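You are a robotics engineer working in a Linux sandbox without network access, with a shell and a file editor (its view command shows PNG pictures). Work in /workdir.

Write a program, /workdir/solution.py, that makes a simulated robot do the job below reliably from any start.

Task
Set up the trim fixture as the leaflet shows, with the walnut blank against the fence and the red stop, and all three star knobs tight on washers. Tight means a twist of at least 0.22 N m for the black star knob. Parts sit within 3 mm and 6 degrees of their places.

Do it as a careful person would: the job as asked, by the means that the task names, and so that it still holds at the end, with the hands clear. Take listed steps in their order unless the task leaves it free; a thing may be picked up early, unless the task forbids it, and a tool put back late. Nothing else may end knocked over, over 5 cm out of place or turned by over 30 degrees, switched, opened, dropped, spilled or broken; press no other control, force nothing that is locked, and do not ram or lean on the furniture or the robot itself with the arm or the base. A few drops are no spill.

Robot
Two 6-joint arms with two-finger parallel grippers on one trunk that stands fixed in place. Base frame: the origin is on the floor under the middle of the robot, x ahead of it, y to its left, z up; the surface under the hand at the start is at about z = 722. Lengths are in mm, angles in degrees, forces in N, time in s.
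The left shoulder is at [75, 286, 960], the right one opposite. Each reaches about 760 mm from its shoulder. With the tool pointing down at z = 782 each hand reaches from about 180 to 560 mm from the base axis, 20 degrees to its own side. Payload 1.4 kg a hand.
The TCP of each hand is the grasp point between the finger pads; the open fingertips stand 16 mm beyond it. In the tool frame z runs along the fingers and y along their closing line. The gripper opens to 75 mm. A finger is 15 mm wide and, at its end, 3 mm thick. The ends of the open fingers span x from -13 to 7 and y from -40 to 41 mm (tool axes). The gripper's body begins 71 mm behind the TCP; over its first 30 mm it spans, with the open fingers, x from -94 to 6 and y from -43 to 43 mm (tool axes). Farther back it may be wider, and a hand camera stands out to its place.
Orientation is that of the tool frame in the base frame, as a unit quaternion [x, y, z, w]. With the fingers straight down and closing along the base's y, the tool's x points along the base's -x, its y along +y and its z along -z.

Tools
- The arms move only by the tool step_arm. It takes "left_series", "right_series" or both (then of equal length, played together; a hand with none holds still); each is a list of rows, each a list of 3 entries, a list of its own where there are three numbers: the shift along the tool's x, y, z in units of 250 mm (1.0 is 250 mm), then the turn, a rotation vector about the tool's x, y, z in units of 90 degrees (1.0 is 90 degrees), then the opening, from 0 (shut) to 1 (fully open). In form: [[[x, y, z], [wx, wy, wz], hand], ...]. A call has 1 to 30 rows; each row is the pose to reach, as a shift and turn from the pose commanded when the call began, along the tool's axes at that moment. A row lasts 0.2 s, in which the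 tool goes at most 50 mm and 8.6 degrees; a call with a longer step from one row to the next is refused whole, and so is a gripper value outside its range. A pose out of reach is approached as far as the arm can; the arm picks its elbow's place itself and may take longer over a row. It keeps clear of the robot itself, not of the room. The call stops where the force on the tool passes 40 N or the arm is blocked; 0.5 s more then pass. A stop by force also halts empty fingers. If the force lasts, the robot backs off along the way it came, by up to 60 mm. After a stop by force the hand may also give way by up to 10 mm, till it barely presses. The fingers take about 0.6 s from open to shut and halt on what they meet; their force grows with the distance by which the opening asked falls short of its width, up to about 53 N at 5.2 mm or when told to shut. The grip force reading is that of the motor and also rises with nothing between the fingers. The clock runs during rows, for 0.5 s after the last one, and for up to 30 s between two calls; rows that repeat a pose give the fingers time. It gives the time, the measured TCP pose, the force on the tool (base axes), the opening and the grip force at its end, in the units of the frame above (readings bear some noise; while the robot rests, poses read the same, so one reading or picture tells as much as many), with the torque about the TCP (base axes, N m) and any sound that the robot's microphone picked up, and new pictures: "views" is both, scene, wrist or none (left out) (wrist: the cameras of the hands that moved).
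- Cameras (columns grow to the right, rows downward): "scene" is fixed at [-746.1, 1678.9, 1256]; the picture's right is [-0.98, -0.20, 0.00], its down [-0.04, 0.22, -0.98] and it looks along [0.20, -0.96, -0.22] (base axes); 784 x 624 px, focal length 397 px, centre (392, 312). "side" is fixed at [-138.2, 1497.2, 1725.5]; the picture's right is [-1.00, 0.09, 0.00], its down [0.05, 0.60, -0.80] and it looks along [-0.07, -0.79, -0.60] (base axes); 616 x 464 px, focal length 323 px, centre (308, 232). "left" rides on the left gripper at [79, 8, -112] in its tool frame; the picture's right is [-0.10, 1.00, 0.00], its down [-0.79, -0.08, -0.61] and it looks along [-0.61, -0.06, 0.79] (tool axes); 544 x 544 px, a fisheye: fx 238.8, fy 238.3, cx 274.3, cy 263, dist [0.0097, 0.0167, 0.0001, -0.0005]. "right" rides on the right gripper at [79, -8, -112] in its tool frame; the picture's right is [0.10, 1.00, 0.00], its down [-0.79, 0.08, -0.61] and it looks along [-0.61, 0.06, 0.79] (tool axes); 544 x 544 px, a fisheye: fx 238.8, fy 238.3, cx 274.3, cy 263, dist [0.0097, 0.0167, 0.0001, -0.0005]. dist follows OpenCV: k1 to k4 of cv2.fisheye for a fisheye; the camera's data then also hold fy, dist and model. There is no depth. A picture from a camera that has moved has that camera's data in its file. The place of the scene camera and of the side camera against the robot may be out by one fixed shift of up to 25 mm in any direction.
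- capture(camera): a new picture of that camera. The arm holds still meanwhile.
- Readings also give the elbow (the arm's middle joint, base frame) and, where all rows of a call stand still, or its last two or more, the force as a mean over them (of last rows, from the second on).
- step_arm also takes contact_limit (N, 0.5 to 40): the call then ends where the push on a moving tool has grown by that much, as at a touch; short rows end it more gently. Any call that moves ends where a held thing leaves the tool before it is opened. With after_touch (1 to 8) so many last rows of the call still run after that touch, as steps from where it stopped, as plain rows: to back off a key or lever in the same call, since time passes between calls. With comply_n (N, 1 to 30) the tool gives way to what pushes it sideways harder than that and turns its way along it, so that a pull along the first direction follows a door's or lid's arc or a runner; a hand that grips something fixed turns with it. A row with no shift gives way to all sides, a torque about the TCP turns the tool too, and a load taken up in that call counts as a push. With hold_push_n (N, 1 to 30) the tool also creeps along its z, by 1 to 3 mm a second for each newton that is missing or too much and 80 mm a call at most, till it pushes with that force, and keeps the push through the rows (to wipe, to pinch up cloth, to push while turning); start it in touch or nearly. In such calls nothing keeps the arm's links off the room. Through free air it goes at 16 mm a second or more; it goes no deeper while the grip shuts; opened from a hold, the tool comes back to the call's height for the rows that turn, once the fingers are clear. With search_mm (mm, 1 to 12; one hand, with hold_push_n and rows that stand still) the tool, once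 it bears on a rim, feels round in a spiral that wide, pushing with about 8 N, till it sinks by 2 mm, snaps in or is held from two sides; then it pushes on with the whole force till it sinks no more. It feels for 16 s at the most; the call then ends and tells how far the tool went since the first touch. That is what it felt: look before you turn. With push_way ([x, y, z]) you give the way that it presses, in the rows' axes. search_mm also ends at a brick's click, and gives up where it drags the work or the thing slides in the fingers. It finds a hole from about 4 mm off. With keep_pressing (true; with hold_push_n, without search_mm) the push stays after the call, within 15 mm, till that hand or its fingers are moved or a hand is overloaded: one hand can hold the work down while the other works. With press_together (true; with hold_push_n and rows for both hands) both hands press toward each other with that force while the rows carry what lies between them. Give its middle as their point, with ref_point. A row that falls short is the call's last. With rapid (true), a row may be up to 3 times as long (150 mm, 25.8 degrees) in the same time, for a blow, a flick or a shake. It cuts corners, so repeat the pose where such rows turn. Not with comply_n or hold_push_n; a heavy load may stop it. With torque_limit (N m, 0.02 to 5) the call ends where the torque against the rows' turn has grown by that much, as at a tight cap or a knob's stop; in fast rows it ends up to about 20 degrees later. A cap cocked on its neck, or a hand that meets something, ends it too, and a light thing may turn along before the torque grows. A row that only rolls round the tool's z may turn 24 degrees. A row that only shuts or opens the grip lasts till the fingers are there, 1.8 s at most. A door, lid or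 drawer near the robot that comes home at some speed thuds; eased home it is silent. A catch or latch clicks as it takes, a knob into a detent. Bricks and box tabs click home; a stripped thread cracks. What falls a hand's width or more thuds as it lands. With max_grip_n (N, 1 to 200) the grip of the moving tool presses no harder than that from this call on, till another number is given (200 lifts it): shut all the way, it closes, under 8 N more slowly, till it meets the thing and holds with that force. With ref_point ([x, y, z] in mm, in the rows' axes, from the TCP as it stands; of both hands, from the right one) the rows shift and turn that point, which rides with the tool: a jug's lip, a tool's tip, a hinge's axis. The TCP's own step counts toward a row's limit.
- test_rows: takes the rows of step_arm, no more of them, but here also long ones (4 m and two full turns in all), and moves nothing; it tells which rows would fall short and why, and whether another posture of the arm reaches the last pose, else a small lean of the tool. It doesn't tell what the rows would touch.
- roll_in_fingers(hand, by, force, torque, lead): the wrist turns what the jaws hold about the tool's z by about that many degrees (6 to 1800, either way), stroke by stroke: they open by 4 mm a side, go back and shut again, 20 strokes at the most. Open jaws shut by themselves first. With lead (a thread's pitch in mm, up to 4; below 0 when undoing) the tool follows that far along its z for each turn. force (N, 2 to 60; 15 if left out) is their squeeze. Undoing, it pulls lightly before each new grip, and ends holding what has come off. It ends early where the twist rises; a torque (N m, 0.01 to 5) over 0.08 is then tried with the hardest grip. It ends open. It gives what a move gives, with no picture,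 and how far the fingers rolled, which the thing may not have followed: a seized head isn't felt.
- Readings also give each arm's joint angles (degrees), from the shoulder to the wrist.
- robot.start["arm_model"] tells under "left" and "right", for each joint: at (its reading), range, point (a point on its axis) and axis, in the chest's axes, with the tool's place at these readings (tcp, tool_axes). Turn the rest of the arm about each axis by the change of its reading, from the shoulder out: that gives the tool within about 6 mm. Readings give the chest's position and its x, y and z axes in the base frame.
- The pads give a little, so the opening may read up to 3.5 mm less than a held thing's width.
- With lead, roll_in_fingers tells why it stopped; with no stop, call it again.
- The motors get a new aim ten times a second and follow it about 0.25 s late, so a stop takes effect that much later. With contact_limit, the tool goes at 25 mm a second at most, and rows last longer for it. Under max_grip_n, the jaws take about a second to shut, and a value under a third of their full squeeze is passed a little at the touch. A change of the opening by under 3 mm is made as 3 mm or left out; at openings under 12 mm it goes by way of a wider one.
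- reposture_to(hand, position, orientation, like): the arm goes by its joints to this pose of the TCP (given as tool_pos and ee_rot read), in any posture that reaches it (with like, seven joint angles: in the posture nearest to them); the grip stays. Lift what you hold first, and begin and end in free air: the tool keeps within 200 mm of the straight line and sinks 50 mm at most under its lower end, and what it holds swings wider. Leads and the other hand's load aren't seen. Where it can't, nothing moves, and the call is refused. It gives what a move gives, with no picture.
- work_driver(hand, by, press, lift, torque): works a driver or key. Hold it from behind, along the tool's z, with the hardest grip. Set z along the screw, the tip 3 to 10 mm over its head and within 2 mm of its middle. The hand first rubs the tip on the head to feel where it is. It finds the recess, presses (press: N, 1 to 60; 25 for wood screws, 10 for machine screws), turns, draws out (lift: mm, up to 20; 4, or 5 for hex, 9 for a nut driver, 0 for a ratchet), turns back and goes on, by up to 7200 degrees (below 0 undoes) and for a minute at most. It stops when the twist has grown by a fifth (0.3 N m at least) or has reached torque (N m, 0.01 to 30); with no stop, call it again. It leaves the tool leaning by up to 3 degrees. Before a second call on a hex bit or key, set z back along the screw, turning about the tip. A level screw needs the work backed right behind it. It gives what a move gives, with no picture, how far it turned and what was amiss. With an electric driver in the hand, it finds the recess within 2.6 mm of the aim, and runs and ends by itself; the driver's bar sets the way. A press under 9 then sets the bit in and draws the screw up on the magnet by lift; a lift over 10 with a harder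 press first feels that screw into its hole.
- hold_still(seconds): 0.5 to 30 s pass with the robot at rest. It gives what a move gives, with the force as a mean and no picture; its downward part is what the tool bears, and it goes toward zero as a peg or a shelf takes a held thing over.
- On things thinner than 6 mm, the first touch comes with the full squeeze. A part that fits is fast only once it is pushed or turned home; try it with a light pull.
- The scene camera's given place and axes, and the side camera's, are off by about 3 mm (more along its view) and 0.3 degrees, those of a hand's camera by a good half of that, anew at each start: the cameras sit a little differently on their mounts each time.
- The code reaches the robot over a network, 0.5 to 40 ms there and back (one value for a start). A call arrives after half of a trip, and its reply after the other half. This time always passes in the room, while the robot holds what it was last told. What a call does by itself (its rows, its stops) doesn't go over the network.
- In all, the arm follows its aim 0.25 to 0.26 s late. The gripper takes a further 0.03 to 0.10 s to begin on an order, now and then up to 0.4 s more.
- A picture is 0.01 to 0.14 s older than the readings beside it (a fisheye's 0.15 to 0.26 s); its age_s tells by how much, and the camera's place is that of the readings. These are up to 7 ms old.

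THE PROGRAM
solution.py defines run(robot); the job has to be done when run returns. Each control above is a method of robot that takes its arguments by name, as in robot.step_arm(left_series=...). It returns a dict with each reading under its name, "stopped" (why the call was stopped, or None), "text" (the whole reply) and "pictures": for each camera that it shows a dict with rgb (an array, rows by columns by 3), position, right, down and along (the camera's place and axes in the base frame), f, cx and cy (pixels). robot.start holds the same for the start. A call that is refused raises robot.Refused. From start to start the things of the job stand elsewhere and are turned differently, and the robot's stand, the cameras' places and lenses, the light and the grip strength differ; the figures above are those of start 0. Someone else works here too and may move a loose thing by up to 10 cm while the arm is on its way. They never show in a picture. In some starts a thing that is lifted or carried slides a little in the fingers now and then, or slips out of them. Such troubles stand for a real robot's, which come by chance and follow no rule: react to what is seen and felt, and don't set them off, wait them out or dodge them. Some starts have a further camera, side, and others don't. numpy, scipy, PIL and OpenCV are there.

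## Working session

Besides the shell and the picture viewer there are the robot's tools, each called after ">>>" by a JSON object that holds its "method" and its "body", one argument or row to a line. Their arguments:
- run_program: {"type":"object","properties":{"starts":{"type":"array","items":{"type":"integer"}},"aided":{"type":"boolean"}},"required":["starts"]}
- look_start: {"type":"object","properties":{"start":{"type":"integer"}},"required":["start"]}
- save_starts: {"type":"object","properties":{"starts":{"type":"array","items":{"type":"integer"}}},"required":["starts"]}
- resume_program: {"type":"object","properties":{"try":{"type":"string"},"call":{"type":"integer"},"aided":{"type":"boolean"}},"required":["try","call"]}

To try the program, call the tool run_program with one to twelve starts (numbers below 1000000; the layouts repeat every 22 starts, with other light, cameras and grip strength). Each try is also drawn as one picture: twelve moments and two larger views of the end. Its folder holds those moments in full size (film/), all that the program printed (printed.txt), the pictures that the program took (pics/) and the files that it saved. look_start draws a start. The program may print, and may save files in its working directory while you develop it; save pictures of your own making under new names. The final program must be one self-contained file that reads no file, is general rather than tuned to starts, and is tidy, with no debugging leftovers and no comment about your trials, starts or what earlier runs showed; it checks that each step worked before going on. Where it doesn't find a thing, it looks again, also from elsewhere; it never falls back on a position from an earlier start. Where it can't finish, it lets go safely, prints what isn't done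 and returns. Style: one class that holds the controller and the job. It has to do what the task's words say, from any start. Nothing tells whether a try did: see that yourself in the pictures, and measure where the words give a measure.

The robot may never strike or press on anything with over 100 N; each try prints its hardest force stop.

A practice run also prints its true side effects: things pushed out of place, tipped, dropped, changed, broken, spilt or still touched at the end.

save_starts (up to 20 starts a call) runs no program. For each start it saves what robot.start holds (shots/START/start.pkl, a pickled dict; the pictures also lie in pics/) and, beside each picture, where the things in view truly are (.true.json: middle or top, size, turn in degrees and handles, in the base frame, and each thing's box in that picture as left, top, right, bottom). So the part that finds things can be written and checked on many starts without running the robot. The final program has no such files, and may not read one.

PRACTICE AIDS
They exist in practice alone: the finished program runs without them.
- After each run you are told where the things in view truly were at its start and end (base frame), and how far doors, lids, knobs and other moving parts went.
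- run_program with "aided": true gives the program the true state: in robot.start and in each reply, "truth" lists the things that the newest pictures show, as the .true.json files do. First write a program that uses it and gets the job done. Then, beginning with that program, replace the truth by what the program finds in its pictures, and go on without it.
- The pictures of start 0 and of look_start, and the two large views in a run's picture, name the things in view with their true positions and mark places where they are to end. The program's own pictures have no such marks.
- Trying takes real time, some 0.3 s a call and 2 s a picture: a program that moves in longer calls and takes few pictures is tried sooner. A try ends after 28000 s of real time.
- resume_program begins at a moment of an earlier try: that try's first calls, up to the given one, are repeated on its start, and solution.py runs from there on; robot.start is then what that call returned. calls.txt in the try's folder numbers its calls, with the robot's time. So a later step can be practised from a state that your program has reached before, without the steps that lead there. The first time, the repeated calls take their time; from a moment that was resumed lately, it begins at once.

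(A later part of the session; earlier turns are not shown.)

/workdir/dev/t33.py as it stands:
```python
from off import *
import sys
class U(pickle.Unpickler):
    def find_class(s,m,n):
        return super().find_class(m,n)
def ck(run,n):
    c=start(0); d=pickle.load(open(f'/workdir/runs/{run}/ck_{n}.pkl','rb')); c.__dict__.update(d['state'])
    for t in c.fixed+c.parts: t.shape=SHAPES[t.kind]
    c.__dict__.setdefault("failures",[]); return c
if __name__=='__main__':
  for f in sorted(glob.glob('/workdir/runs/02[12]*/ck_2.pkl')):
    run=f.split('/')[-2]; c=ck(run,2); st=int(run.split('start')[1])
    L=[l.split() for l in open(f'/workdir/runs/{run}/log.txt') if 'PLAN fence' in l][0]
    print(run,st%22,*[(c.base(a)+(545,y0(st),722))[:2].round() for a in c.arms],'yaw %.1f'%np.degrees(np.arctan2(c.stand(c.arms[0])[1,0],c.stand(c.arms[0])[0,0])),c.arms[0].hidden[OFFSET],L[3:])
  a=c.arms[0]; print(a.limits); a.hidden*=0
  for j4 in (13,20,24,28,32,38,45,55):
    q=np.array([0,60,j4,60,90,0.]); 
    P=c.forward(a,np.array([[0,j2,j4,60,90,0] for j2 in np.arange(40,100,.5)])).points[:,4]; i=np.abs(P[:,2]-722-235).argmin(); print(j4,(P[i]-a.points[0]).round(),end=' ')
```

```bash
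cd /workdir && cat solution.py | sed -n 960,1400p
```

```text
            if found:
                self.parts += found
                part = min(found, key=lambda part: np.linalg.norm(part.pose[:3, 3] - at))
                part.tries = tries
                return part
        raise Mishap(f'no loose {kind} is to be seen')

    # Planning

    def relief(self, margin, without=()):
        """A map of the heights on and over the table, a cell to the millimetre, with everything made wider."""
        ground = np.zeros(2 * RELIEF_MIDDLE, np.float32)
        things = [thing for thing in self.fixed + self.parts if all(thing is not other for other in without)]
        pieces = [carry(thing.pose, piece.corners) for thing in things for piece in thing.shape.pieces]
        pieces += [carry(self.stand(arm), SHELF) for arm in self.arms]
        for piece in sorted(pieces, key=lambda corners: corners[:, 2].max()):
            outline = cv2.convexHull(np.round(piece[:, :2] + RELIEF_MIDDLE)[:, ::-1].astype(np.int32))
            cv2.fillConvexPoly(ground, outline, float(piece[:, 2].max()))
        behind = ground[RELIEF_MIDDLE[0] + LEAFLET_FOOT:, RELIEF_MIDDLE[1] - 220:RELIEF_MIDDLE[1] + 220]
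        np.maximum(behind, np.arange(len(behind))[:, None] * 1.45 + 3, out=behind)
        return cv2.dilate(ground, cv2.getStructuringElement(cv2.MORPH_ELLIPSE, (2 * margin + 1,) * 2))

    @staticmethod
    def height_at(ground, points):
        cells = np.clip(np.round(points[..., :2]).astype(int) + RELIEF_MIDDLE, 0, 2 * RELIEF_MIDDLE - 1)
        return ground[cells[..., 0], cells[..., 1]]

    def clearance(self, ground, poses, points):
        points = carry(poses, points)
        return (points[..., 2] - self.height_at(ground, points)).min(-1)

    @staticmethod
    def fill(corners, spacing):
        """Points about this far apart between all pairs of corners, and the corners themselves."""
        share = np.linspace(0, 1, 2 + int(np.ptp(corners, axis=0).max() / spacing))[:, None, None, None]
        points = (corners[:, None] * share + corners * (1 - share)).reshape(-1, 3)
        return np.vstack([corners, points[np.unique(points // spacing, axis=0, return_index=True)[1]]])

    def hand_points(self, opening):
        key = int(opening)
        if key not in self.hand_clouds:
            fingers = self.finger_pieces(key)
            self.hand_clouds[key] = np.vstack(
                [self.fill(piece, 6 if piece[:, 2].max() > 0 else 14) for piece in fingers]
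                + [self.fill(extruded(*HAND[0]), 20), self.fill(CAMERA_BODY, 15), extruded(*HAND[2])])
        return self.hand_clouds[key]

    def body(self, part):
        """Points all over a part, in its own frame."""
        return np.vstack([self.fill(piece.corners[::1 + len(piece.corners) // 12], 10) for piece in part.shape.pieces])

    def held_points(self, arm):
        if not arm.held:
            return np.zeros((0, 3))
        return carry(np.linalg.inv(self.tool(arm)) @ arm.held.pose, self.body(arm.held))

    def grips(self, kind):
        """Ways to hold a part clear of the palm: the tool's pose in the part's frame, the width, and a cost."""
        ways = []
        for yaw, width, point, cost in GRIPS[kind]:
            for x, z, pad_cost in PADS[kind]:
                for side in (0, 180):
                    rotations = turn((yaw + side) * Z) @ turn(np.arange(180, -180, -5)[:, None] * Y) @ DOWN
                    ways += [(pose, width, cost + pad_cost) for pose in frame(point - rotations @ (x, 0, z), rotations)]
        poses, widths, costs = map(np.array, zip(*ways))
        palm = carry(poses, np.vstack([self.fill(extruded(*HAND[0]), 10), self.fill(CAMERA_BODY, 10)]))
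        clear = (np.abs(palm) - SHAPES[kind].corners.max(0)).max(-1).min(-1) > 5
        return Record(poses=poses[clear], widths=widths[clear], costs=costs[clear])

    def wariness(self, tools):
        """An extra cost for tool poses like those from which a pick or a drag has failed before."""
        cost = 0
        for failed in self.failures:
            cost = cost + 4 * np.exp(-((between(failed, tools) / (30, 30, 30, 15, 15, 15)) ** 2).sum(-1))
        return cost

    def reach_cost(self, arm, tools, openings, grounds, care=0.3):
        """How awkward each of these tool poses is; infinite where it can't be taken."""
        cost = np.full(len(tools), np.inf)
        wrist = carry(np.linalg.inv(self.stand(arm)) @ tools, (-44, 0, -165)) - arm.points[0]
        open_to = ((np.abs(tools[:, 2, 1]) < 0.55) & (tools[:, 2, 2] < -0.55) & (np.hypot(*wrist.T[:2]) < 570)
                   & (tools[:, 0, 0] * wrist[:, 0] + tools[:, 1, 0] * wrist[:, 1] < 0.65 * np.hypot(*wrist.T[:2])))
        for opening in np.unique(openings[open_to]):
            chosen = np.flatnonzero(open_to & (openings == opening))
            tight, wide = (self.clearance(ground, tools[chosen], self.hand_points(opening)) for ground in grounds)
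            cost[chosen] = np.where(tight > -1, np.clip(2 - tight, 0, 3) / 3 + np.clip(2 - wide, 0, 4) / 4, np.inf)
        chosen = np.flatnonzero(np.isfinite(cost))
        if len(chosen):
            joints, room = self.inverse(arm, tools[chosen])
            lean = np.degrees(np.arccos(-tools[chosen, 2, 2].clip(-1, 1)))
            cost[chosen] += (np.where(room > 2.5, np.clip(14 - room, 0, 14) ** 2 / 70, np.inf) + (lean / 35) ** 2
                             + (joints[:, 5] / 130) ** 2 + np.abs(tools[chosen, 2, 1]) * 6
                             + care * (np.clip(((64, 42) - joints[:, 2:3]) / (12, 3), 0, None) ** 2).sum(1))
        return cost

    def station(self, poses, grips, grounds, extra=0.0, room=JAW_ROOM, care=0.3, sweep=0):
        """A place for a part, in its equal poses, with what each grip of each arm costs there.

        With a sweep, the hand has to go on through so many of the poses before that one.
        """
        tools = poses[:, None] @ grips.poses
        openings = np.broadcast_to(np.minimum(75, grips.widths + 2 * room), tools.shape[:2]).ravel()
        costs = np.array([self.reach_cost(arm, tools.reshape(-1, 4, 4), openings, grounds, care)
                          .reshape(tools.shape[:2]) + extra for arm in self.arms])
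        costs = (costs + np.max([np.roll(costs, step, 1) for step in range(sweep + 1)], 0)) / 2
        return Record(poses=poses, choice=costs.argmin(1), cost=costs.min(1))

    def free_spots(self, part, ground):
        """Clear, level places in front of the board, one between the arms and one before each."""
        bases = [self.base(arm) for arm in self.arms]
        grid = np.stack(np.meshgrid(np.arange(-280, -190, 10), np.arange(-450, 451, 10)), -1).reshape(-1, 2)
        ring = np.vstack([circle(radius) for radius in np.linspace(4, min(part.shape.radius + 22, 45), 6)])
        grid = grid[self.height_at(ground, grid[:, None] + ring).max(1) < 1]
        wishes = [bases[0] * share + bases[1] * (1 - share) + (280, 0, 0) for share in (0.5, 0.2, 0.8)]
        return [grid[np.linalg.norm(grid - wish[:2], axis=1).argmin()] for wish in wishes]

    def plan(self, part, goal, resting_places=(), direct=True):
        """The first carry of the cheapest way to the goal, by way of resting places if need be."""
        kind, grips = part.kind, self.grips(part.kind)
        grounds = [self.relief(margin, [part]) for margin in (2, 6)]
        equals = frame(rotation=EQUAL_TURNS[kind])
        spins = frame(rotation=turn(np.arange(0, 360, 15)[:, None] * Z))
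        leans = LEANS.get(kind, np.zeros(1))[:, None, None]
        finals = swung(goal @ (spins if kind in ROUND else equals), goal[:3, 3] - 15 * Z, -leans * Y).reshape(-1, 4, 4)
        low_view = -(finals[:, None] @ grips.poses)[..., 2, :3] @ unit(np.array([79, 0, -120]))
        squint = np.where(low_view < -0.24, np.clip(low_view + 0.75, 0, 1) ** 2 * 25, np.inf)
        if kind == 'knob':
            squint = squint + np.where(grips.widths > 37, np.inf, 0)
        squint = squint + LEAN_COST * np.repeat(leans, len(finals) // len(leans))[:, None]
        starts = part.pose @ equals
        picks = starts[:, None] @ grips.poses
        risk = self.wariness(picks)
        if kind == 'washer':
            risk = risk + 6 * (self.clearance(self.relief(0, [part]), picks, WASHER_TIPS) < -2)
        stations = [self.station(starts, grips, grounds, risk),
                    self.station(finals, grips, grounds, squint, 3, 1 + part.tries / 3, 4 * (kind == 'knob'))]
        route = self.cheapest(stations, grips, direct)
        if route.cost > 2 * CARRY_COST + 3:
            upright = starts[:, 2, 2].max() > 0.9 or kind in ('pin', 'washer')
            stations += [self.station(pose @ spins, grips, grounds, squint / 2, 4, 0.6) for pose in resting_places]
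            for spot in self.free_spots(part, grounds[0]):
                for rest in RESTS[kind][:1 if upright else None]:
                    pose = frame((*spot, 0)) @ rest
                    if kind in ROUND and abs(rest[2, 2]) > 0.99:
                        variants = [pose @ spins]
                    else:
                        variants = frame(pose[:3, 3], spins[::2, :3, :3] @ pose[:3, :3])[:, None] @ equals
                    for poses in variants:
                        if self.clearance(grounds[1], poses[0], self.body(part)) > -1:
                            stations.append(self.station(poses, grips, grounds, RELAY_COST.get(kind, 0)))
            route = self.cheapest(stations, grips, direct)
        if not np.isfinite(route.cost):
            return None
        start, end = stations[0], stations[route.station]
        return Record(arm=self.arms[route.arm], station=route.station, width=grips.widths[route.grip],
                      cost=route.cost, grip=grips.poses[route.grip],
                      strain=start.cost[route.arm, route.grip] + grips.costs[route.grip],
                      start=start.poses[start.choice[route.arm, route.grip]],
                      end=end.poses[end.choice[route.arm, route.grip]])

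    @staticmethod
    def cheapest(stations, grips, direct):
        """The first step from station 0 on the cheapest chain of carries to station 1."""
        costs = np.array([station.cost for station in stations])
        steps = np.array([(costs + cost + grips.costs).min((1, 2)) for cost in costs]) + CARRY_COST
        if not direct:
            steps[0, 1] = np.inf
        to_go = np.where(np.arange(len(stations)) == 1, 0, np.inf)
        for _ in range(4):
            to_go = np.minimum(to_go, (steps + to_go).min(1))
        station = 1 + np.argmin((steps[0] + to_go)[1:])
        first = costs[0] + costs[station] + grips.costs
        arm, grip = np.unravel_index(first.argmin(), first.shape)
        return Record(cost=to_go[0], station=station, arm=arm, grip=grip)

    def viewpoint(self, arm, point, distance, lean=20, swing=0):
        """Joint angles from which the camera sees a point clear of the fingers, leaning about so."""
        away = point - self.base(arm)
        leans, swings, stretches = (grid.ravel() for grid in np.meshgrid(
            np.arange(-10, 61, 10), np.arange(-60, 61, 15), (1, 1.25, 1.6, 2.2)))
        bearing = np.degrees(np.arctan2(away[1], away[0]))
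        rotations = turn((bearing + swings)[:, None] * Z) @ turn(-leans[:, None] * Y) @ DOWN
        sight = arm.mount[:3, 3] + (distance * stretches)[:, None] * unit(np.array([-0.15, 0, 1]))
        tools = frame(point - (rotations @ sight[..., None])[..., 0], rotations)
        joints, room = self.inverse(arm, tools)
        points = np.vstack([self.hand_points(arm.opening), self.held_points(arm)])
        possible = (room > 8) & (self.clearance(self.relief(12, [arm.held]), tools, points) > 20)
        cost = ((leans - lean) / 20) ** 2 + ((swings - swing) / 25) ** 2 + (stretches - 1) * 8
        return joints[np.where(possible, cost, np.inf).argmin()] if possible.any() else None

    # Handling

    def park(self, arm):
        """Takes an arm up to its own side, out of the other's way."""
        pose = frame(arm.points[0] * (1, 1, 0) + (260, 130 * arm.side, TABLE_HEIGHT + 250), DOWN)
        goal = self.inverse(arm, self.stand(arm) @ pose)[0]
        if np.abs(goal - arm.joints).max() > 6:
            self.travel(arm, goal)

    def use(self, arm):
        for other in self.arms:
            if other is not arm:
                self.park(other)

    def look_at(self, arm, point, distance=190, lean=20, swing=0):
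        joints = self.viewpoint(arm, np.asarray(point, float), distance, lean, swing)
        if joints is None:
            return None
        self.use(arm)
        self.travel(arm, joints)
        return self.look(arm)

    def go_over(self, arm, tool, height):
        """Travels to a place above a tool pose, or as near to that as the arm reaches."""
        self.use(arm)
        joints = self.inverse(arm, tool)[0]
        above = self.line(arm, raised(tool, height), tool, joints)[-1]
        state = self.state(arm, above)
        above[1] += (tool[2, 3] + height - state.pose[2, 3]) / state.jacobian[2, 1]
        self.travel(arm, above)

    def rise(self, arm, height, speed=15):
        goal = raised(self.tool(arm), height)
        path = self.line(arm, goal)
        state = self.state(arm, path[-1])
        last = path[-1] + SHOULDER * (goal[2, 3] - state.pose[2, 3]) / state.jacobian[2, 1]
        self.follow(arm, ([*path, last], speed))

    @staticmethod
    def pose_doubt(part, shift, height, tilt, spin):
        """The covariance of a part's pose; a round part's turn about its own axis can't be seen."""
        doubt = spread(shift, shift, height, tilt, tilt, spin)
        if part.kind in ('pin', 'washer'):
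            across = np.eye(3) - 0.999 * np.outer(part.pose[:3, 2], part.pose[:3, 2])
            doubt[3:, 3:] = across @ doubt[3:, 3:] @ across
        return doubt

    def pick(self, part, move):
        arm, grip = move.arm, move.grip
        part.pose = move.start
        arm.opening = min(75.0, move.width + 2 * JAW_ROOM)
        self.go_over(arm, part.pose @ grip, 45)
        self.failures.append(part.pose @ grip)
        self.confirm(part, self.look(arm))
        tool = part.pose @ grip
        if part.kind == 'washer':
            tool = raised(tool, -self.bite(part, tool))
        if self.reach_down(arm, tool) > 1 + part.tries + part.shape.radius / 20:
            raise Mishap(f'the jaws do not get round the {part.kind}')
        self.grip(arm, 0)
        if not -4 < arm.width - move.width < 3:
            raise Mishap(f'the jaws missed the {part.kind}')
        self.failures.pop()
        view = self.look(arm)
        arm.origin = part.pose
        self.centre_in_jaws(arm, part, grip)
        self.refine(part, [view], self.pose_doubt(part, 1.0, 0.3, 0.5, 1))
        arm.held, arm.held_width = part, arm.width
        arm.grasp = arm.first_grasp = np.linalg.inv(self.camera(arm)) @ part.pose
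        self.rise(arm, 45)

    def bite(self, washer, tool):
        """How much deeper the fingertips go, where there is room and after a miss, so as not to shut over it."""
        wanted = carry(tool, WASHER_TIPS)[:, 2].min() - washer.pose[2, 3] + 5
        room = self.clearance(self.relief(0, [washer]), tool, WASHER_TIPS)
        return np.clip(min(wanted, room + washer.tries - 1), 0, 3)

    def confirm(self, part, view):
        """Makes sure that a part still lies where it was seen; each further try at it asks for less."""
        likeness = self.likeness(part, [view], self.refine(part, [view], self.pose_doubt(part, 1.5, 0.3, 0.3, 2)))
        part.tries += 1
        if likeness < LEAST_LIKENESS[part.kind] * 0.72 ** part.tries:
            raise Mishap(f'the {part.kind} is no longer where it was')

    def centre_in_jaws(self, arm, part, grip):
        """Moves a part's pose as shutting jaws move the part: to their middle and square to them."""
        tool, planned = self.tool(arm), part.pose @ grip
        if part.kind not in ('pin', 'washer'):
            twist = np.degrees(np.arcsin(np.cross(planned[:3, 1], tool[:3, 1])[2]))
            planned = nudge(planned, (0, 0, 0, 0, 0, twist))
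        level = unit(tool[:3, 1] * (1, 1, 0))
        planned[:3, 3] += level * ((tool[:3, 3] - planned[:3, 3]) @ tool[:3, 1])
        part.pose = planned @ np.linalg.inv(grip)

    def see_held(self, arm):
        """Looks at the held part again, since it may have slid in the fingers."""
        part = arm.held
        if arm.width < arm.held_width - 5:
            raise Mishap(f'the {part.kind} slipped out of the fingers')
        view = self.look(arm)
        fits = []
        for shift, tilt in ((0.8, 1), (4, 5)):
            part.pose = self.camera(arm) @ arm.first_grasp
            axes = np.kron(np.eye(2), self.tool(arm)[:3, :3])
            doubt = axes @ spread(shift, 0.6, shift, 0.5, tilt, 0.5 + 4 * (part.kind == 'knob')) @ axes.T
            fit = self.refine(part, [view], doubt)
            fits.append((fit.merit if fit else 0, part.pose))
        slid = fits[1][0] > 1.3 * fits[0][0] + 1.5
        part.pose = fits[int(slid)][1]
        arm.grasp = np.linalg.inv(self.camera(arm)) @ part.pose
        if slid:
            arm.first_grasp = arm.grasp

    def tool_for(self, arm, pose):
        """The tool's pose that brings the held part to this one."""
        return pose @ np.linalg.inv(arm.held.pose) @ self.tool(arm)

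    def let_go(self, arm, room=3):
        arm.held = None
        self.grip(arm, arm.width + 2 * room + 2)

    def line_up(self, arm, entry):
        """Steers the held part, picture by picture, to where the shoulder alone lowers it into its entry."""
        part = arm.held
        spin = FITS[part.kind][2]
        mouth = -Z * np.sign(entry[2, 2]) * np.abs(part.shape.corners[:, 2]).max()

        def miss():
            state, point, target = self.state(arm), carry(part.pose, mouth), carry(entry, mouth)
            fall = np.cross(state.axes[1], point - state.points[1])
            height = point[2] - target[2]
            wanted = height if 2 < height < 7 else 4.5
            return np.r_[target + fall / fall[2] * wanted - point, between(part.pose, entry)[3:]], point, height

        def within(error, slack):
            return (max(np.hypot(*error[:2]), abs(error[5]) * spin, np.hypot(*error[3:5]) / 3) < slack
                    and abs(error[2]) < 0.1)

        for attempt in range(8):
            self.see_held(arm)
            if within(miss()[0], 0.45 + 0.06 * attempt):
                break
            if self.inverse(arm, self.tool_for(arm, entry), arm.joints)[0][2] < 30:
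                raise Mishap(f'the arm does not reach far enough with the {part.kind}')
            for _ in range(4):
                self.pulse(arm, *miss()[:2], spin, 0.25)
                if within(miss()[0], 0.4):
                    break
        if not within(miss()[0] * (1, 1, 0, 1, 1, 1), 3):
            raise Mishap(f'the {part.kind} could not be lined up')
        return miss()[2]

    def lower(self, arm, gap, goal):
        """Lowers the tool softly: over the gap by the shoulder alone, which never strays, then straight."""
        start, lead = arm.joints, SHOULDER * FRICTION * self.stickiness(arm, arm.joints)
        step = SHOULDER * gap / -self.state(arm).jacobian[2, 1]
        rows = [start + lead + step * share for share in (0, 0.3, 0.6, 0.85, 1, 1)]
        end = self.inverse(arm, goal, start)[0]
        rows += self.rows_along(arm, [start + step, end], 4)
        self.play(arm, rows + [rows[-1]] * 2 + [end])

    def enter(self, arm, seat):
        """Brings the held part onto its pins or studs or into its hole, as far as the hand is to take it.

        A part that has to lean is let go as soon as the play of its holes is used up.
        """
        part = arm.held
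        lift, release, _ = FITS[part.kind]
        entry = raised(seat, lift)
        release = max(release, lift - 7 - HOLE_PLAY / (np.hypot(*seat[:2, 2]) + 1e-3))
        self.approach(arm, entry)
        if self.inverse(arm, self.tool_for(arm, raised(seat, release)))[1] < 0:
            raise Mishap(f'the {part.kind} sits too badly in the fingers')
        for attempt in range(9):
            shift = turn(attempt * 137 * Z) @ X * 0.9 * max(0, attempt - 1) ** 0.5
            height = self.line_up(arm, frame(shift) @ entry)
            self.lower(arm, height + 2.5, self.tool_for(arm, raised(entry, max(-9, release - lift - 1))))
            if part.pose[2, 3] < entry[2, 3] - 3:
                self.sink(arm, raised(seat, release))
            self.see_held(arm)
            if entry[2, 3] - part.pose[2, 3] > min(5 + part.shape.radius / 25, 8, lift - release - 2):
                return
            if part.shape.radius < 50:
                self.learn_height(arm, entry[2, 3] - 0.4)
            self.rise(arm, entry[2, 3] + 5.5 - part.pose[2, 3], 4)
        raise Mishap(f'the {part.kind} would not go on')

    def approach(self, arm, pose):
        self.go_over(arm, self.tool_for(arm, pose), 22)
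        self.see_held(arm)
        self.slide(arm, self.tool_for(arm, raised(pose, 6)))

    def learn_height(self, arm, height):
        """A touch tells how high a small part is, and so how far along the line of sight it sits.

        A part that seems too low may have gone part of the way on, so that counts for less.
        """
        part, camera = arm.held, self.camera(arm)
        sight = unit(part.pose[:3, 3] - camera[:3, 3])
        miss = height - part.pose[2, 3]
        part.pose = frame(sight * np.clip((miss - np.clip(miss, -0.5, 0.5)) / min(sight[2], -0.4), -1.5, 6)) @ part.pose
        arm.grasp = arm.first_grasp = np.linalg.inv(camera) @ part.pose

    def sink(self, arm, goal):
        """Takes the held part straight down to a pose, a little at a time, as long as it follows."""
        part = arm.held
        for _ in range(6):
            left = part.pose[2, 3] - goal[2, 3]
            if left < 1.5:
                break
            self.slide(arm, self.tool_for(arm, raised(goal, max(0, left - 10))), 4)
            if part.pose[2, 3] - goal[2, 3] > left - 1:
                break

    def put_down(self, arm, pose):
        part = arm.held
        self.approach(arm, pose)
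        self.settle(arm, self.tool_for(arm, raised(pose, 6)), 1.5, 3)
        self.lower(arm, part.pose[2, 3] - pose[2, 3], self.tool_for(arm, raised(pose, -3)))
        self.see_held(arm)
        self.let_go(arm)
        part.pose = frame((*part.pose[:2, 3], pose[2, 3]), turn(between(pose, part.pose)[5] * Z) @ pose[:3, :3])
        self.rise(arm, 45)

    def set_aside(self, arm, pose):
        """Leaves the held part in a resting place, which for a pin may be a hole."""
        holes = [hole for hole in HOLDERS['pin'] if np.linalg.norm((hole - pose)[:3, 3]) < 8]
        if arm.held.kind == 'pin' and holes:
            upright = turn(np.degrees(np.cross(pose[:3, 2], Z)) * np.sign(pose[2, 2])) @ pose[:3, :3]
            self.enter(arm, frame(holes[0][:3, 3], upright))
            self.let_go(arm)
            self.rise(arm, 45)
        else:
            self.put_down(arm, pose)

    def reach_down(self, arm, tool, accuracy=1.2):
        self.settle(arm, raised(tool, self.tool(arm)[2, 3] - tool[2, 3]), 2, 6)
        self.slide(arm, raised(tool, 1))
        return self.settle(arm, tool, accuracy, accuracy)

    # Pressing and dragging

    def easiest(self, paths, opening, costs=0.0, without=(), spare=0):
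        """The arm and the one of these paths of tool poses that go together best, if any do."""
        grounds = [self.relief(margin + spare // 2, without) + spare for margin in (2, 6)]
        worst = np.zeros((2, len(paths)))
        for arm, cost in zip(self.arms, worst):
            for tools in np.swapaxes(paths, 0, 1):
                left = np.isfinite(cost)
                openings = np.full(left.sum(), opening)
                cost[left] = np.maximum(cost[left], self.reach_cost(arm, tools[left], openings, grounds))
```

```bash
cd /workdir && cat solution.py | sed -n 1400,1813p
```

```text
                cost[left] = np.maximum(cost[left], self.reach_cost(arm, tools[left], openings, grounds))
        arm, path = np.unravel_index((worst + costs).argmin(), worst.shape)
        cost = (worst + costs)[arm, path]
        return Record(arm=self.arms[arm], path=paths[path], cost=cost) if np.isfinite(cost) else None

    def free_end(self, blank):
        """The middle of the blank's free end, and the y that it has once the other end meets the stop."""
        stop = next(part for part in self.parts if part.kind == 'stop')
        face = stop.pose[:3, 0] * np.sign(stop.pose[1, 0])
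        meeting = stop.pose[1, 3] + (22 - (blank.pose - stop.pose)[0, 3] * face[0]) / face[1]
        tail = blank.pose[:3, 3] + 110 * blank.pose[:3, 0] * np.sign(blank.pose[1, 0])
        return tail, min(meeting, SEATS['blank'][0][1, 3] - 110) + 220

    def push_to_stop(self, blank):
        """Nudges the blank by its free end, with the side of the shut fingers, until it meets the stop."""
        tail, goal = self.free_end(blank)
        across = min(tail[0] - 2, SEATS['blank'][0][0, 3] - 6)
        rotations = turn(-np.arange(0, 51, 5)[:, None] * Y) @ DOWN
        tips = np.array([(across, y, PLATE_TOP + 10) for y in (tail[1] + 11, goal)])
        way = self.easiest(frame(tips - 16 * rotations[:, None, :, 2], rotations[:, None]), 0, without=[blank])
        if not way:
            raise Mishap('neither hand can push the blank')
        arm = way.arm
        arm.opening = 0.0
        self.go_over(arm, way.path[0], 35)
        self.confirm(blank, self.look(arm))
        self.reach_down(arm, way.path[0], 1.5)
        if tail[1] > goal + 3:
            self.slide(arm, frame(8 * Y) @ way.path[1], 4)
        aim = goal + 5
        for _ in range(6):
            for _ in range(8):
                tip = carry(self.tool(arm), 16 * Z)
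                if tip[1] < aim + 0.3:
                    break
                self.pulse(arm, np.r_[0, max(-2, aim - tip[1]), np.zeros(4)], tip, 0.1, 0.3, 0.1)
            blank.pose = frame(min(0, tip[1] - 3.5 - tail[1]) * Y) @ blank.pose
            self.pulse(arm, np.r_[0, 5.5, np.zeros(4)], tip, 0.1, 0.3, 0.1)
            self.refine(blank, [self.look(arm)], self.pose_doubt(blank, 1.5, 0.3, 0.3, 1))
            tail = self.free_end(blank)[0]
            if tail[1] < goal + 0.6:
                break
            aim = tip[1] - np.clip(tail[1] - goal - 0.3, 0.5, 1.3)
        self.rise(arm, 45)

    def squeeze_to_fence(self, blank):
        """Shuts the jaws lightly over both fence and blank, which slides the blank up to the fence."""
        grips = self.grips('fence')
        across = min(PIN_HOLES[0][0] - 6, blank.pose[0, 3] + 25)
        middle = frame((across, blank.pose[1, 3], PLATE_TOP + 16), turn(90 * Z))
        way = self.easiest(middle @ grips.poses[:, None], 75, grips.costs)
        if not way:
            raise Mishap('neither hand can span the fence and the blank')
        arm = way.arm
        arm.opening = 75.0
        self.go_over(arm, way.path[0], 40)
        self.look(arm)
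        self.reach_down(arm, way.path[0], 2)
        self.grip(arm, 0, 12)
        together = 39 < arm.width < 43.5
        self.let_go(arm)
        self.rise(arm, 45)
        if not together:
            raise Mishap('the jaws did not shut on the fence and the blank')

    @staticmethod
    def lies_by_fence(blank):
        """Whether the blank stands so near the fence that it can be pushed home."""
        offsets = blank.pose[:3, 3] - SEATS['blank'][0][:3, 3] - (-9, 47, 0)
        skew = 110 * np.abs(blank.pose[:3, 0]) * (1, 0, 1)
        return abs(blank.pose[2, 2]) > 0.9 and np.all(np.abs(offsets) + skew < (14, 53, 8))

    def way_to_press(self, part, shift, spot_costs):
        """How a hand best sets the tip of its shut fingers on a part's top and moves it by a shift.

        Fingers that lean far find no hold on a plain top, but they catch in a hole.
        """
        up = np.eye(3)[np.abs(part.pose[2, :3]).argmax()]
        up = up * np.sign(part.pose[2, :3] @ up)
        holes = [(x, y, 0) for x, y, _ in part.shape.holes if up[2] and shift.any()]
        spots = np.array([point for _, _, point, _ in GRIPS[part.kind]] + holes) * (1 - np.abs(up))
        spots = carry(part.pose, spots + up * (part.shape.corners @ up).max())
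        plain = np.arange(len(spots))[:, None] < len(GRIPS[part.kind])
        spots -= unit(shift) * np.where(plain, 7, 3) * (part.kind in ('stop', 'featherboard'))
        yaws, leans, rolls = (grid.reshape(-1, 1) for grid in np.meshgrid(
            np.arange(-60, 61, 20), np.arange(0, 56, 5), np.arange(-60, 61, 30)))
        rotations = turn(yaws * Z) @ turn(-leans * Y) @ turn(rolls * Z) @ DOWN
        end, left, right, _, thickness = FINGER[0]
        corners = carry(frame(rotation=rotations), extruded(oblong(left, right, -thickness, thickness), end, end))
        lowest = corners[..., 2:] < corners[..., 2:].min(1, keepdims=True) + 0.01
        tips = (corners * lowest).sum(1) / lowest.sum(1)
        steps = np.linspace(0, 1, 2 + int(np.linalg.norm(shift) / 12))[:, None] * shift
        paths = frame((spots[:, None] - tips)[:, :, None] + steps, rotations[:, None]).reshape(-1, len(steps), 4, 4)
        costs = (spot_costs(spots)[:, None] + 6 * plain * (leans.T > 45)).ravel() + self.wariness(paths[:, 0])
        return self.easiest(paths, 0, costs, [part], 7 * shift.any())

    def press(self, part, way, force=8):
        """Bears on a part with the fingertips along a path, by aiming the soft joints so far beyond it."""
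        arm, start, end = way.arm, way.path[0], way.path[-1]
        arm.opening = 0.0
        self.go_over(arm, start, 30)
        self.confirm(part, self.look(arm))
        self.reach_down(arm, raised(start, 1), 2)
        push = force * (0.4 * unit((end - start)[:3, 3]) - Z)
        first = self.inverse(arm, start, arm.joints)[0]
        rows = np.array([first] * 4 + self.rows_along(arm, [first, *self.line(arm, end, start)], 4))
        states = self.state(arm, rows)
        lead = self.torques(states, carry(states.pose, (0, 0, 16)), push) / STIFFNESS
        rows += lead * np.minimum(1, np.arange(1, len(rows) + 1) / 4)[:, None]
        self.play(arm, [*rows, rows[-1], rows[-1]])
        self.play(arm, [arm.joints] * 2)
        self.rise(arm, 45)
        part.pose = frame((end - start)[:3, 3]) @ part.pose

    def way_to_drag(self, part):
        """How to draw a part that lies too awkwardly for the jaws to a better place close by."""
        grips, equals = self.grips(part.kind), frame(rotation=EQUAL_TURNS[part.kind])
        ground, *grounds = (self.relief(margin, [part]) for margin in (0, 2, 6))
        body = self.body(part)
        body = carry(part.pose, body - 1.5 * np.sign(body))
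        level = self.height_at(ground, body).max()
        bases = np.array([self.base(arm)[:2] for arm in self.arms])
        choices = []
        for direction in circle(1, count=16):
            shifts = np.arange(5, 111, 5)[:, None] * np.r_[direction, 0]
            blocked = self.height_at(ground, body + shifts[:, None]).max(1) > level + 2
            for shift in shifts[:max(0, np.argmax(np.r_[blocked, True]) - 1)][:2:-6]:
                pose = frame(shift) @ part.pose
                before, after = (np.linalg.norm(bases - at[:2, 3], axis=1).min() for at in (part.pose, pose))
                if after < max(before - 8, 450):
                    cost = (self.station(pose @ equals, grips, grounds).cost + grips.costs).min()
                    step_down = self.height_at(ground, pose[:3, 3]) < level - 2
                    choices.append((min(cost, 12) + max(after, 450) / 30 + 3 * step_down, shift))

        def awkwardness(spots):
            overhang = self.height_at(ground, spots) < level - 2
            return 2 * overhang + (np.linalg.norm((spots - part.pose[:3, 3])[:, :2], axis=1) / 45) ** 2

        ways = (self.way_to_press(part, shift, awkwardness) for _, shift in sorted(choices, key=lambda pair: pair[0]))
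        return next(filter(None, ways), None)

    # Knobs

    def swing(self, arm, tool, axis, start, end, speed):
        poses = swung(tool, axis, np.linspace(start * Z, end * Z, 2 + int(abs(end - start) / 12))[1:])
        joints, room = self.inverse(arm, poses)
        self.follow(arm, (joints[room >= 0] if room.max() >= 0 else [arm.joints], speed))

    def start_thread(self, arm, seat):
        """Gives the knob that has just dropped over its stud a first turn before the hand leaves it."""
        knob = arm.held
        tool = self.tool_for(arm, frame((*seat[:2, 3], knob.pose[2, 3] - 1), seat[:3, :3]))
        self.swing(arm, tool, seat[:3, 3], 0, -60, 30)
        self.let_go(arm, 8)
        knob.pose = raised(seat, FITS['knob'][1])

    def way_to_screw(self, knob):
        """The arm, the grip on the knob's flats and the widest swing with which it can be turned."""
        grips = self.grips('knob')
        tools = frame(knob.pose[:3, 3]) @ grips.poses
        usable = (grips.widths < 37) & (tools[:, 2, 2] < -0.75) & (tools[:, 1, 1] > 0)
        ways = []
        for sweep in (120, 60):
            angles = np.arange(-30, 151, 15)[:, None] - np.linspace(0, sweep, 5)
            paths = swung(tools[usable, None, None], knob.pose[:3, 3], angles[..., None] * Z).reshape(-1, 5, 4, 4)
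            way = self.easiest(paths, 54, np.repeat(grips.costs[usable], len(angles)) + 3 * (sweep < 120), [knob])
            if way:
                way.sweep = sweep
                ways.append(way)
        if not ways:
            raise Mishap('neither hand can turn the knob')
        return min(ways, key=lambda way: way.cost)

    def screw_down(self, knob, seat):
        """Turns a knob stroke by stroke, in small steps near its seat, until its twist shows it tight."""
        way = self.way_to_screw(knob)
        arm, axis = way.arm, seat[:3, 3]
        grip = frame(-knob.pose[2, 3] * Z) @ way.path[0]
        facing = np.degrees(np.arctan2(-grip[0, 1], grip[1, 1]))
        arm.opening = 54.0
        self.go_over(arm, way.path[0], 30)
        angle, unseen, stalled = None, np.inf, 0
        for _ in range(60):
            if unseen > 3 or knob.pose[2, 3] < seat[2, 3] + 1.6:
                expected = knob.pose[2, 3]
                self.see_knob(knob, seat, self.look(arm))
                stalled += unseen < 5 and knob.pose[2, 3] > expected + 0.8
                unseen = 0
            tool = raised(grip, knob.pose[2, 3])
            start = (np.degrees(np.arctan2(knob.pose[1, 0], knob.pose[0, 0])) - facing + 52) % 60 - 52
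            if angle is None:
                self.reach_down(arm, swung(tool, axis, start * Z), 1.5)
            else:
                self.swing(arm, tool, axis, angle, start, 50)
                self.settle(arm, swung(tool, axis, start * Z), 2, 2)
            self.grip(arm, 0, 30)
            if not 31 < arm.width < 42:
                raise Mishap('the jaws missed the knob')
            careful = stalled or knob.pose[2, 3] < seat[2, 3] + 1.1
            steps = np.linspace(start, -way.sweep, 2 + int((start + way.sweep) / (11 if careful else 125)))
            for before, angle in zip(steps, steps[1:]):
                self.swing(arm, tool, axis, before, angle, 40)
                twist = self.reply[arm.name + '_torque'][2]
                if twist > TIGHT:
                    break
            self.grip(arm, 54)
            knob.pose = raised(swung(knob.pose, axis, (angle - start) * Z), (angle - start) / 360 * PITCH)
            unseen += 1
            if twist > TIGHT and careful:
                self.rise(arm, 45)
                return arm
            if twist > TIGHT:
                unseen, stalled = np.inf, stalled + 1
            if stalled > 3:
                break
        raise Mishap('the knob does not come tight')

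    def see_knob(self, knob, seat, view):
        """Measures how high a knob stands on its stud and how it is turned."""
        start, fits = knob.pose, []
        for angle in (0, -20, 20):
            knob.pose = swung(start, seat[:3, 3], angle * Z)
            fit = self.refine(knob, [view], self.pose_doubt(knob, 0.3, 1.2, 0.3, 6))
            fits.append((self.likeness(knob, [view], fit), knob.pose))
        _, pose = max(fits, key=lambda pair: pair[0])
        knob.pose = frame((*seat[:2, 3], pose[2, 3]), turn(np.degrees(np.arctan2(pose[1, 0], pose[0, 0])) * Z))

    # The job

    def survey(self):
        """Finds the board, lets both arms learn their errors from it, and finds the parts."""
        for arm in self.arms:
            arm.stand, arm.hidden, arm.doubt = frame(), np.zeros(36), HIDDEN_ERROR.copy()
        board = self.find_board([self.snap(arm) for arm in self.arms])
        for arm in self.arms:
            arm.stand = np.linalg.inv(board)
        views = []
        for arm in self.arms:
            for x, y, distance, lean, swing in ((0, 100, 400, 30, 0), (0, 280, 300, 20, 25), (0, 280, 260, 30, -35),
                                                (40, 0, 260, 30, 20), (-40, 120, 230, 0, -45)):
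                views.append(self.look_at(arm, (x, y * arm.side, BOARD_TOP), distance, lean, swing * arm.side))
        views = [view for view in views if view and view.located]
        if any(sum(view.arm is arm for view in views) < 3 for arm in self.arms):
            raise Mishap('the board was not found')
        self.parts = []
        for kind, count in COUNTS.items():
            self.parts += self.find(kind, views, count)

    def take(self, part, goal, resting_places=(), direct=True):
        """Picks a part up for its next carry, after drawing it within easy reach if need be."""
        for drags in range(5):
            move = self.plan(part, goal, resting_places, direct)
            if move and move.strain < 5 + 2 * drags:
                break
            way = self.way_to_drag(part) if drags < 4 and part.kind != 'pin' else None
            if not way:
                break
            before = part.pose
            self.failures.append(way.path[0])
            self.press(part, way)
            part = self.fetch(part.kind, part.pose)
            if np.linalg.norm((part.pose - before)[:2, 3]) > 10:
                self.failures.pop()
        if not move:
            part.tries += 1
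            raise Mishap(f'neither hand can take the {part.kind}')
        self.pick(part, move)
        return move

    def make_handy(self, kind):
        """Brings a part to the front if the fence, once set, would keep the hands from it."""
        goal = raised(SEATS[kind][0], FITS[kind][1])
        part = self.fetch(kind, goal)
        self.fixed.append(self.new_thing('fence', SEATS['fence'][0]))
        move = self.plan(part, goal)
        self.fixed.pop()
        if not move or move.strain > 4:
            move = self.take(part, goal, direct=False)
            self.set_aside(move.arm, move.end)

    def bring(self, part, goal, holes=()):
        """Takes a part, by way of resting places if need be, until it is held in a grip that suits its goal."""
        for _ in range(6):
            move = self.take(part, goal, holes)
            if move.station == 1:
                return move
            move.arm.held.tries = 0
            self.set_aside(move.arm, move.end)
            part, holes = self.fetch(part.kind, move.end), ()
        raise Mishap(f'the {part.kind} does not come within reach of its seat')

    def fit(self, kind, seat):
        """Puts a part of this kind into its hole or over its pins or studs."""
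        hardest = FITS[kind][0 if kind in LEANS else 1]
        goal = raised(seat, hardest)
        holes = [hole for hole in PIN_SEATS if kind == 'pin' and hole is not seat
                 and all(np.linalg.norm((part.pose - hole)[:2, 3]) > 20 for part in self.parts)]
        move = self.bring(self.fetch(kind, goal), goal, holes)
        arm, part = move.arm, move.arm.held
        seat = frame(seat[:3, 3], move.end[:3, :3].round(9 if kind in ROUND else 0))
        self.enter(arm, raised(move.end, -hardest))
        if kind == 'knob':
            self.start_thread(arm, seat)
            seat = part.pose
        else:
            self.let_go(arm)
        self.rise(arm, 45)
        self.check_seat(part, seat, [self.look(arm)])
        part.placed = True
        return part

    def fit_blank(self, seat):
        """Lays the blank beside the fence, then brings it up to the stop and the fence until it meets both."""
        blank = self.fetch('blank', seat)
        if not self.lies_by_fence(blank):
            move = self.bring(blank, BESIDE_FENCE @ seat)
            blank = move.arm.held
            self.put_down(move.arm, move.end)
            if self.misfit(blank, blank.pose, self.close_views(seat[:3, 3])) > 6:
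                raise Mishap('the blank does not lie where it was put')
        for slack in (1.3, 1.6, 2.2, 3):
            self.push_to_stop(blank)
            self.squeeze_to_fence(blank)
            misfit = self.misfit(blank, seat, self.close_views(seat[:3, 3]))
            tail, goal = self.free_end(blank)
            if misfit < 4 and tail[1] < goal + slack:
                blank.placed = True
                return
            if misfit > 8:
                break
        raise Mishap('the blank does not meet both the fence and the stop')

    def misfit(self, part, seat, views):
        """How far the pictures show a part off its seat, in mm or like degrees; infinite if it isn't there."""
        fits = []
        for height in np.arange(0, FITS[part.kind][0] + 1, 4):
            part.pose = raised(seat, height)
            slack = 2.5 if part.kind == 'blank' else 0.6
            fit = self.refine(part, views, self.pose_doubt(part, slack, 1.6, 1.5, 2 + 10 * (part.kind == 'knob')))
            fits.append((self.likeness(part, views, fit) * (1 if height else 1.15), part.pose))
        likeness, part.pose = max(fits, key=lambda pair: pair[0])
        error = between(seat, part.pose)
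        if likeness < LEAST_LIKENESS[part.kind]:
            return np.inf
        return max(np.linalg.norm(error[:3]), np.abs(error[3:5 if part.kind in ROUND else 6]).max() / 2)

    def check_seat(self, part, seat, views):
        """Makes sure that a part is home, and presses it down if it has stuck on the way."""
        if self.misfit(part, seat, views) < 2:
            return
        for force in (8, 16, None):
            misfit = self.misfit(part, seat, self.close_views(seat[:3, 3]))
            if misfit < 2.6:
                return
            stuck = misfit < np.inf and part.pose[2, 3] > seat[2, 3] + 1.5 and part.kind not in ROUND[1:]
            way = self.way_to_press(part, 0 * Z, lambda spots: -spots[:, 2]) if stuck and force else None
            if not way:
                break
            self.press(part, way, force)
        raise Mishap(f'the {part.kind} is not on its seat')

    def tighten(self, knob, seat):
        arm = self.screw_down(knob, seat)
        self.check_seat(knob, frame(seat[:3, 3], knob.pose[:3, :3]), [self.look(arm)])

    def recover(self):
        """Puts back what a hand still holds after a mishap, takes the hands up and renews their aims."""
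        for arm in self.arms:
            if arm.held and arm.width > arm.held_width - 5:
                self.rise(arm, 35)
                self.set_aside(arm, arm.origin)
            if arm.held or arm.opening == 0:
                self.let_go(arm)
            if self.tool(arm)[2, 3] < 70:
                self.rise(arm, 45)
            self.take_aim(arm, arm.joints)

    def attempt(self, step, *arguments):
        """Does a step, and after a mishap does it again."""
        for retries in range(9):
            self.retries = retries
            try:
                self.recover()
                return step(*arguments)
            except (Mishap, self.robot.Refused, ValueError, cv2.error) as mishap:
                print(f'Trying again, since {mishap}.')
        raise Mishap('it went wrong too often')

    def work(self):
        steps = [(kind, seat) for kind in SEATS for seat in SEATS[kind]]
        try:
            self.attempt(self.survey)
            self.attempt(self.make_handy, 'stop')
            while steps:
                kind, seat = steps[0]
                if kind == 'blank':
                    self.attempt(self.fit_blank, seat)
                elif kind == 'knob':
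                    self.attempt(self.tighten, self.attempt(self.fit, kind, seat), seat)
                else:
                    self.attempt(self.fit, kind, seat)
                steps.pop(0)
            print('The trim fixture is set up.')
        except Mishap as mishap:
            print(f'Gave up, since {mishap}. Not done: {", ".join(kind for kind, _ in steps)}.')
        for arm in self.arms:
            try:
                self.attempt(self.park, arm)
            except Mishap:
                print(f'The {arm.name} hand could not be taken clear.')


def run(robot):
    TrimFixture(robot).work()
```

```bash
cd /workdir && cat runs/039_start2006/printed.txt; ls runs/039_start2006/pics | wc -l; ls runs/039_start2006; cat dev/pm.py dev/raw.py dev/t61.py; grep -n "picture\|wrist" runs/039_start2006/calls.txt | head -5; head -5 runs/039_start2006/calls.txt; nproc
```

```text
Trying again, since neither hand can take the fence.
Trying again, since neither hand can take the fence.
Trying again, since neither hand can take the fence.
Trying again, since neither hand can take the fence.
Trying again, since neither hand can take the fence.
Trying again, since neither hand can take the fence.
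Trying again, since the fence would not go on.
Trying again, since neither hand can take the fence.
Trying again, since neither hand can take the fence.
Gave up, since it went wrong too often. Not done: fence, stop, blank, featherboard, washer, washer, washer, knob, knob, knob.
402
calls.txt
film
film.png
pics
printed.txt
solution.py
import sys,glob,cv2,numpy as np
# pm.py RUN n n n ... [px=] [cols=] [crop=] : montage of a run's own pictures
o=dict(a.split('=') for a in sys.argv[2:] if '=' in a); px=int(o.get('px',300)); cols=int(o.get('cols',5)); cr=int(o.get('crop',90)); ims=[]
for n in [a for a in sys.argv[2:] if '=' not in a]:
    f=glob.glob('/workdir/runs/%s/pics/%03d_*.png'%(sys.argv[1],int(n)))[0]; im=cv2.imread(f)[cr-30:544-cr-30,cr:544-cr]
    im=cv2.resize(im,(px,px),interpolation=cv2.INTER_AREA); cv2.putText(im,n,(3,16),0,0.55,(0,0,255),2); ims.append(im)
while len(ims)%cols: ims.append(ims[0]*0)
cv2.imwrite('/tmp/a.png',np.vstack([np.hstack(ims[i:i+cols]) for i in range(0,len(ims),cols)]))
from off import *
def rawview(c,run,n,width=75,st=None,guess=None):
    f=glob.glob('/workdir/runs/%s/pics/%03d_*.png'%(run,n))[0]; side=f[:-4].split('_')[-1]
    p=json.load(open(f[:-3]+'json')); p['rgb']=cv2.imread(f)[...,::-1]
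    st=st or int(run.split('start')[1]); arm=[a for a in c.arms if a.name==side][0]
    cam=frame(np.array(p['position'])-(545,y0(st),722),Rotation.from_matrix(np.transpose([p['right'],p['down'],p['along']])).as_matrix())
    arm.width=width; c.camera=lambda a:cam; c.tool=lambda a:cam@np.linalg.inv(arm.mount)
    v=c.new_view(arm,p); del c.camera,c.tool; v.read=cam; v.n=n
    if guess is not None: v.pose=guess@cam
    best=None
    for k in range(6 if guess is None else 2):
        s=(22,4) if guess is None else (5,1.2)
        fit=c.align([v],c.fixed,v.pose[:3,3],spread([s[0]]*3,[s[1]]*3))
        if fit and (best is None or fit.merit>best.merit): best=fit
    v.pose=np.linalg.inv(best.motion)@v.pose
    fit=c.align([v],c.fixed,v.pose[:3,3],spread([1]*3,[.3]*3)); v.pose=np.linalg.inv(fit.motion)@v.pose
    v.q=(round(fit.merit),round(fit.count)); v.located=True; v.corr=v.pose@np.linalg.inv(cam)
    return v
from raw import *
from t33 import ck
c=ck('035_start1063',8); c.retries=0; c.hand_clouds={}
arm=c.arms[1]
V=[rawview(c,'034_start1063',n,30) for n in (547,550)]+[rawview(c,'034_start1063',552,36)]
print([v.q for v in V])
c.parts=[p for p in c.parts if p.placed or p.kind!='washer']
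F=c.find('washer',V[:2],1,np.array([-85,-262,25.]),162)
for p in F: print(p.likeness,p.pose[:3,3],np.degrees(p.pose[:3,2]))
p=F[0]; p.tries=1; c.parts+=F
pickle.dump(p.pose,open('/tmp/lean.pkl','wb'))
m=c.plan(p,raised(SEATS['washer'][2],5)); T=m.start@m.grip
print(m.arm.name,m.cost,m.strain,m.station,'y',T[:3,1]*100,'z',T[:3,2]*100,'tips',carry(T,np.array([(0,12,16),(0,-12,16)])))
g=c.grips('washer'); starts=p.pose@frame(rotation=EQUAL_TURNS['washer']); grounds=[c.relief(k,[p]) for k in (2,6)]
for i,s in enumerate(starts):
    if s[2,2]<0: continue
    tools=s@g.poses; cost=c.reach_cost(arm,tools,np.full(len(tools),36),grounds)+g.costs; k=cost.argmin(); T=tools[k]
    if np.isfinite(cost[k]): print(i,'%.2f'%cost[k],'bite %.1f'%c.bite(p,T),'y',T[:3,1]*100,'z',T[:3,2]*100,'pad',(np.linalg.inv(T)@s)[:3,3],'closed gap %.1f'%c.clearance(c.relief(0,[p]),T,c.hand_points(23)))
cv2.imwrite('/tmp/a.png',np.hstack([crop(c,v,p.pose[:3,3],70,330,[p])[...,::-1] for v in V]))
1 0.8 s reposture_to
2 1.8 s hold_still
3 2.5 s reposture_to
4 3.5 s hold_still
5 4.2 s step_arm
2
```

```bash
cd /workdir && cat runs/039_start2022/printed.txt; ls runs/039_start2022/pics | tr '\n' ' ' | sed 's/[0-9]*_[a-z]*.json //g'; echo; ls runs/039_start2006/pics | tr '\n' ' ' | sed 's/[0-9]*_[a-z]*.json //g'
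```

```text
Trying again, since the left arm was stopped: stopped in row 8 (left hand): the held thing left the tool; the commanded pose is now the measured one.
Trying again, since neither hand can take the fence.
Trying again, since neither hand can take the fence.
Trying again, since neither hand can take the fence.
Trying again, since neither hand can take the fence.
Trying again, since neither hand can take the fence.
Trying again, since neither hand can take the fence.
Trying again, since neither hand can take the fence.
Trying again, since neither hand can take the fence.
Gave up, since it went wrong too often. Not done: fence, stop, blank, featherboard, washer, washer, washer, knob, knob, knob.
000_left.png 000_right.png 000_scene.png 000_side.png 005_left.png 006_right.png 011_left.png 013_left.png 016_left.png 018_left.png 021_left.png 025_right.png 027_right.png 030_right.png 032_right.png 035_right.png 043_right.png 045_right.png 049_left.png 059_left.png 063_left.png 067_left.png 079_right.png 081_right.png 086_left.png 097_left.png 101_left.png 103_left.png 108_left.png 114_left.png 119_left.png 122_left.png 130_right.png 132_right.png 135_right.png 139_right.png 143_right.png 145_right.png 147_right.png 153_right.png 156_right.png 164_left.png 166_left.png 169_left.png 173_left.png 185_left.png 187_left.png 190_left.png 199_left.png 201_left.png 203_left.png 214_left.png 216_left.png 218_left.png 227_left.png 229_left.png 232_left.png 238_left.png 240_left.png 248_left.png 250_left.png 252_left.png 260_left.png 262_left.png 265_left.png 271_left.png 273_left.png 276_left.png 283_left.png 285_left.png 288_left.png 295_left.png 297_left.png 305_left.png 307_left.png 309_left.png 317_left.png 319_left.png 321_left.png 327_left.png 329_left.png 332_left.png 338_left.png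 340_left.png 342_left.png 351_left.png 353_left.png 360_left.png 362_left.png 365_left.png 371_left.png 373_left.png 375_left.png 382_left.png 384_left.png 386_left.png 393_left.png 395_left.png 398_left.png 405_left.png 407_left.png 414_left.png 416_left.png 419_left.png 425_left.png 427_left.png 429_left.png 436_left.png 438_left.png 441_left.png 450_left.png 452_left.png 454_left.png 462_left.png 465_left.png 472_left.png 474_left.png 476_left.png 484_left.png 487_left.png 489_left.png 497_left.png 499_left.png 501_left.png 509_left.png 511_left.png 513_left.png 520_left.png 522_left.png 529_left.png 531_left.png 534_left.png 541_left.png 543_left.png 545_left.png 552_left.png 554_left.png 556_left.png 563_left.png 565_left.png 567_left.png 574_left.png 576_left.png 583_left.png 585_left.png 588_left.png 595_left.png 597_left.png 599_left.png 605_left.png 607_left.png 609_left.png 617_left.png 619_left.png 621_left.png 628_left.png 630_left.png 
000_left.png 000_right.png 000_scene.png 000_side.png 005_left.png 006_right.png 010_left.png 013_left.png 015_left.png 018_left.png 020_left.png 024_right.png 027_right.png 029_right.png 032_right.png 034_right.png 043_left.png 046_left.png 049_left.png 062_left.png 064_left.png 067_left.png 073_left.png 076_left.png 080_left.png 092_right.png 094_right.png 098_left.png 105_left.png 109_left.png 111_left.png 113_left.png 115_left.png 120_left.png 123_left.png 131_right.png 134_right.png 136_right.png 141_right.png 145_right.png 147_right.png 152_right.png 157_right.png 159_right.png 161_right.png 165_right.png 173_left.png 175_left.png 177_left.png 185_left.png 188_left.png 190_left.png 198_left.png 200_left.png 203_left.png 210_left.png 213_left.png 215_left.png 224_left.png 226_left.png 234_left.png 236_left.png 238_left.png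 245_left.png 247_left.png 249_left.png 257_left.png 259_left.png 261_left.png 269_left.png 271_left.png 273_left.png 282_left.png 284_left.png 291_left.png 294_left.png 296_left.png 302_left.png 304_left.png 307_left.png 314_left.png 316_left.png 318_left.png 327_left.png 329_left.png 331_left.png 338_left.png 340_left.png 347_left.png 349_left.png 352_left.png 361_left.png 363_left.png 365_left.png 373_left.png 375_left.png 377_left.png 384_left.png 386_left.png 388_left.png 395_left.png 397_left.png 405_left.png 407_left.png 409_left.png 417_left.png 419_left.png 422_left.png 429_left.png 431_left.png 433_left.png 441_left.png 443_left.png 445_left.png 452_left.png 454_left.png 462_left.png 464_left.png 466_left.png 474_left.png 476_left.png 479_left.png 487_left.png 489_left.png 491_left.png 498_left.png 500_left.png 503_left.png 511_left.png 513_left.png 520_left.png 522_left.png 524_left.png 533_left.png 535_left.png 537_left.png 541_left.png 544_left.png 546_left.png 549_left.png 551_left.png 553_left.png 556_left.png 559_left.png 561_left.png 563_left.png 569_left.png 574_left.png 576_left.png 578_left.png 581_left.png 583_left.png 585_left.png 589_left.png 591_left.png 593_left.png 595_left.png 598_left.png 600_left.png 602_left.png 607_left.png 612_left.png 615_left.png 617_left.png 619_left.png 624_left.png 627_left.png 629_left.png 631_left.png 634_left.png 636_left.png 640_left.png 643_left.png 651_left.png 653_left.png 656_left.png 663_left.png 665_left.png 667_left.png 674_left.png 676_left.png 678_left.png 685_left.png 687_left.png 689_left.png 696_left.png 698_left.png 705_left.png 707_left.png 709_left.png 718_left.png 720_left.png 722_left.png 729_left.png 731_left.png 733_left.png 739_left.png 741_left.png 743_left.png 751_left.png 753_left.png 
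```

```bash
cd /workdir && python3 dev/pm.py 039_start2006 173 175 177 185 188 190 198 200 203 210 213 215 224 226 234 236 238 245 247 249 px=300 cols=5 crop=50 && cp /tmp/a.png /tmp/a1.png && python3 dev/pm.py 039_start2022 164 166 169 173 185 187 190 199 201 203 214 216 218 227 229 232 238 240 248 250 px=300 cols=5 crop=50 && cp /tmp/a.png /tmp/a2.png
```

```text
(no output)
```

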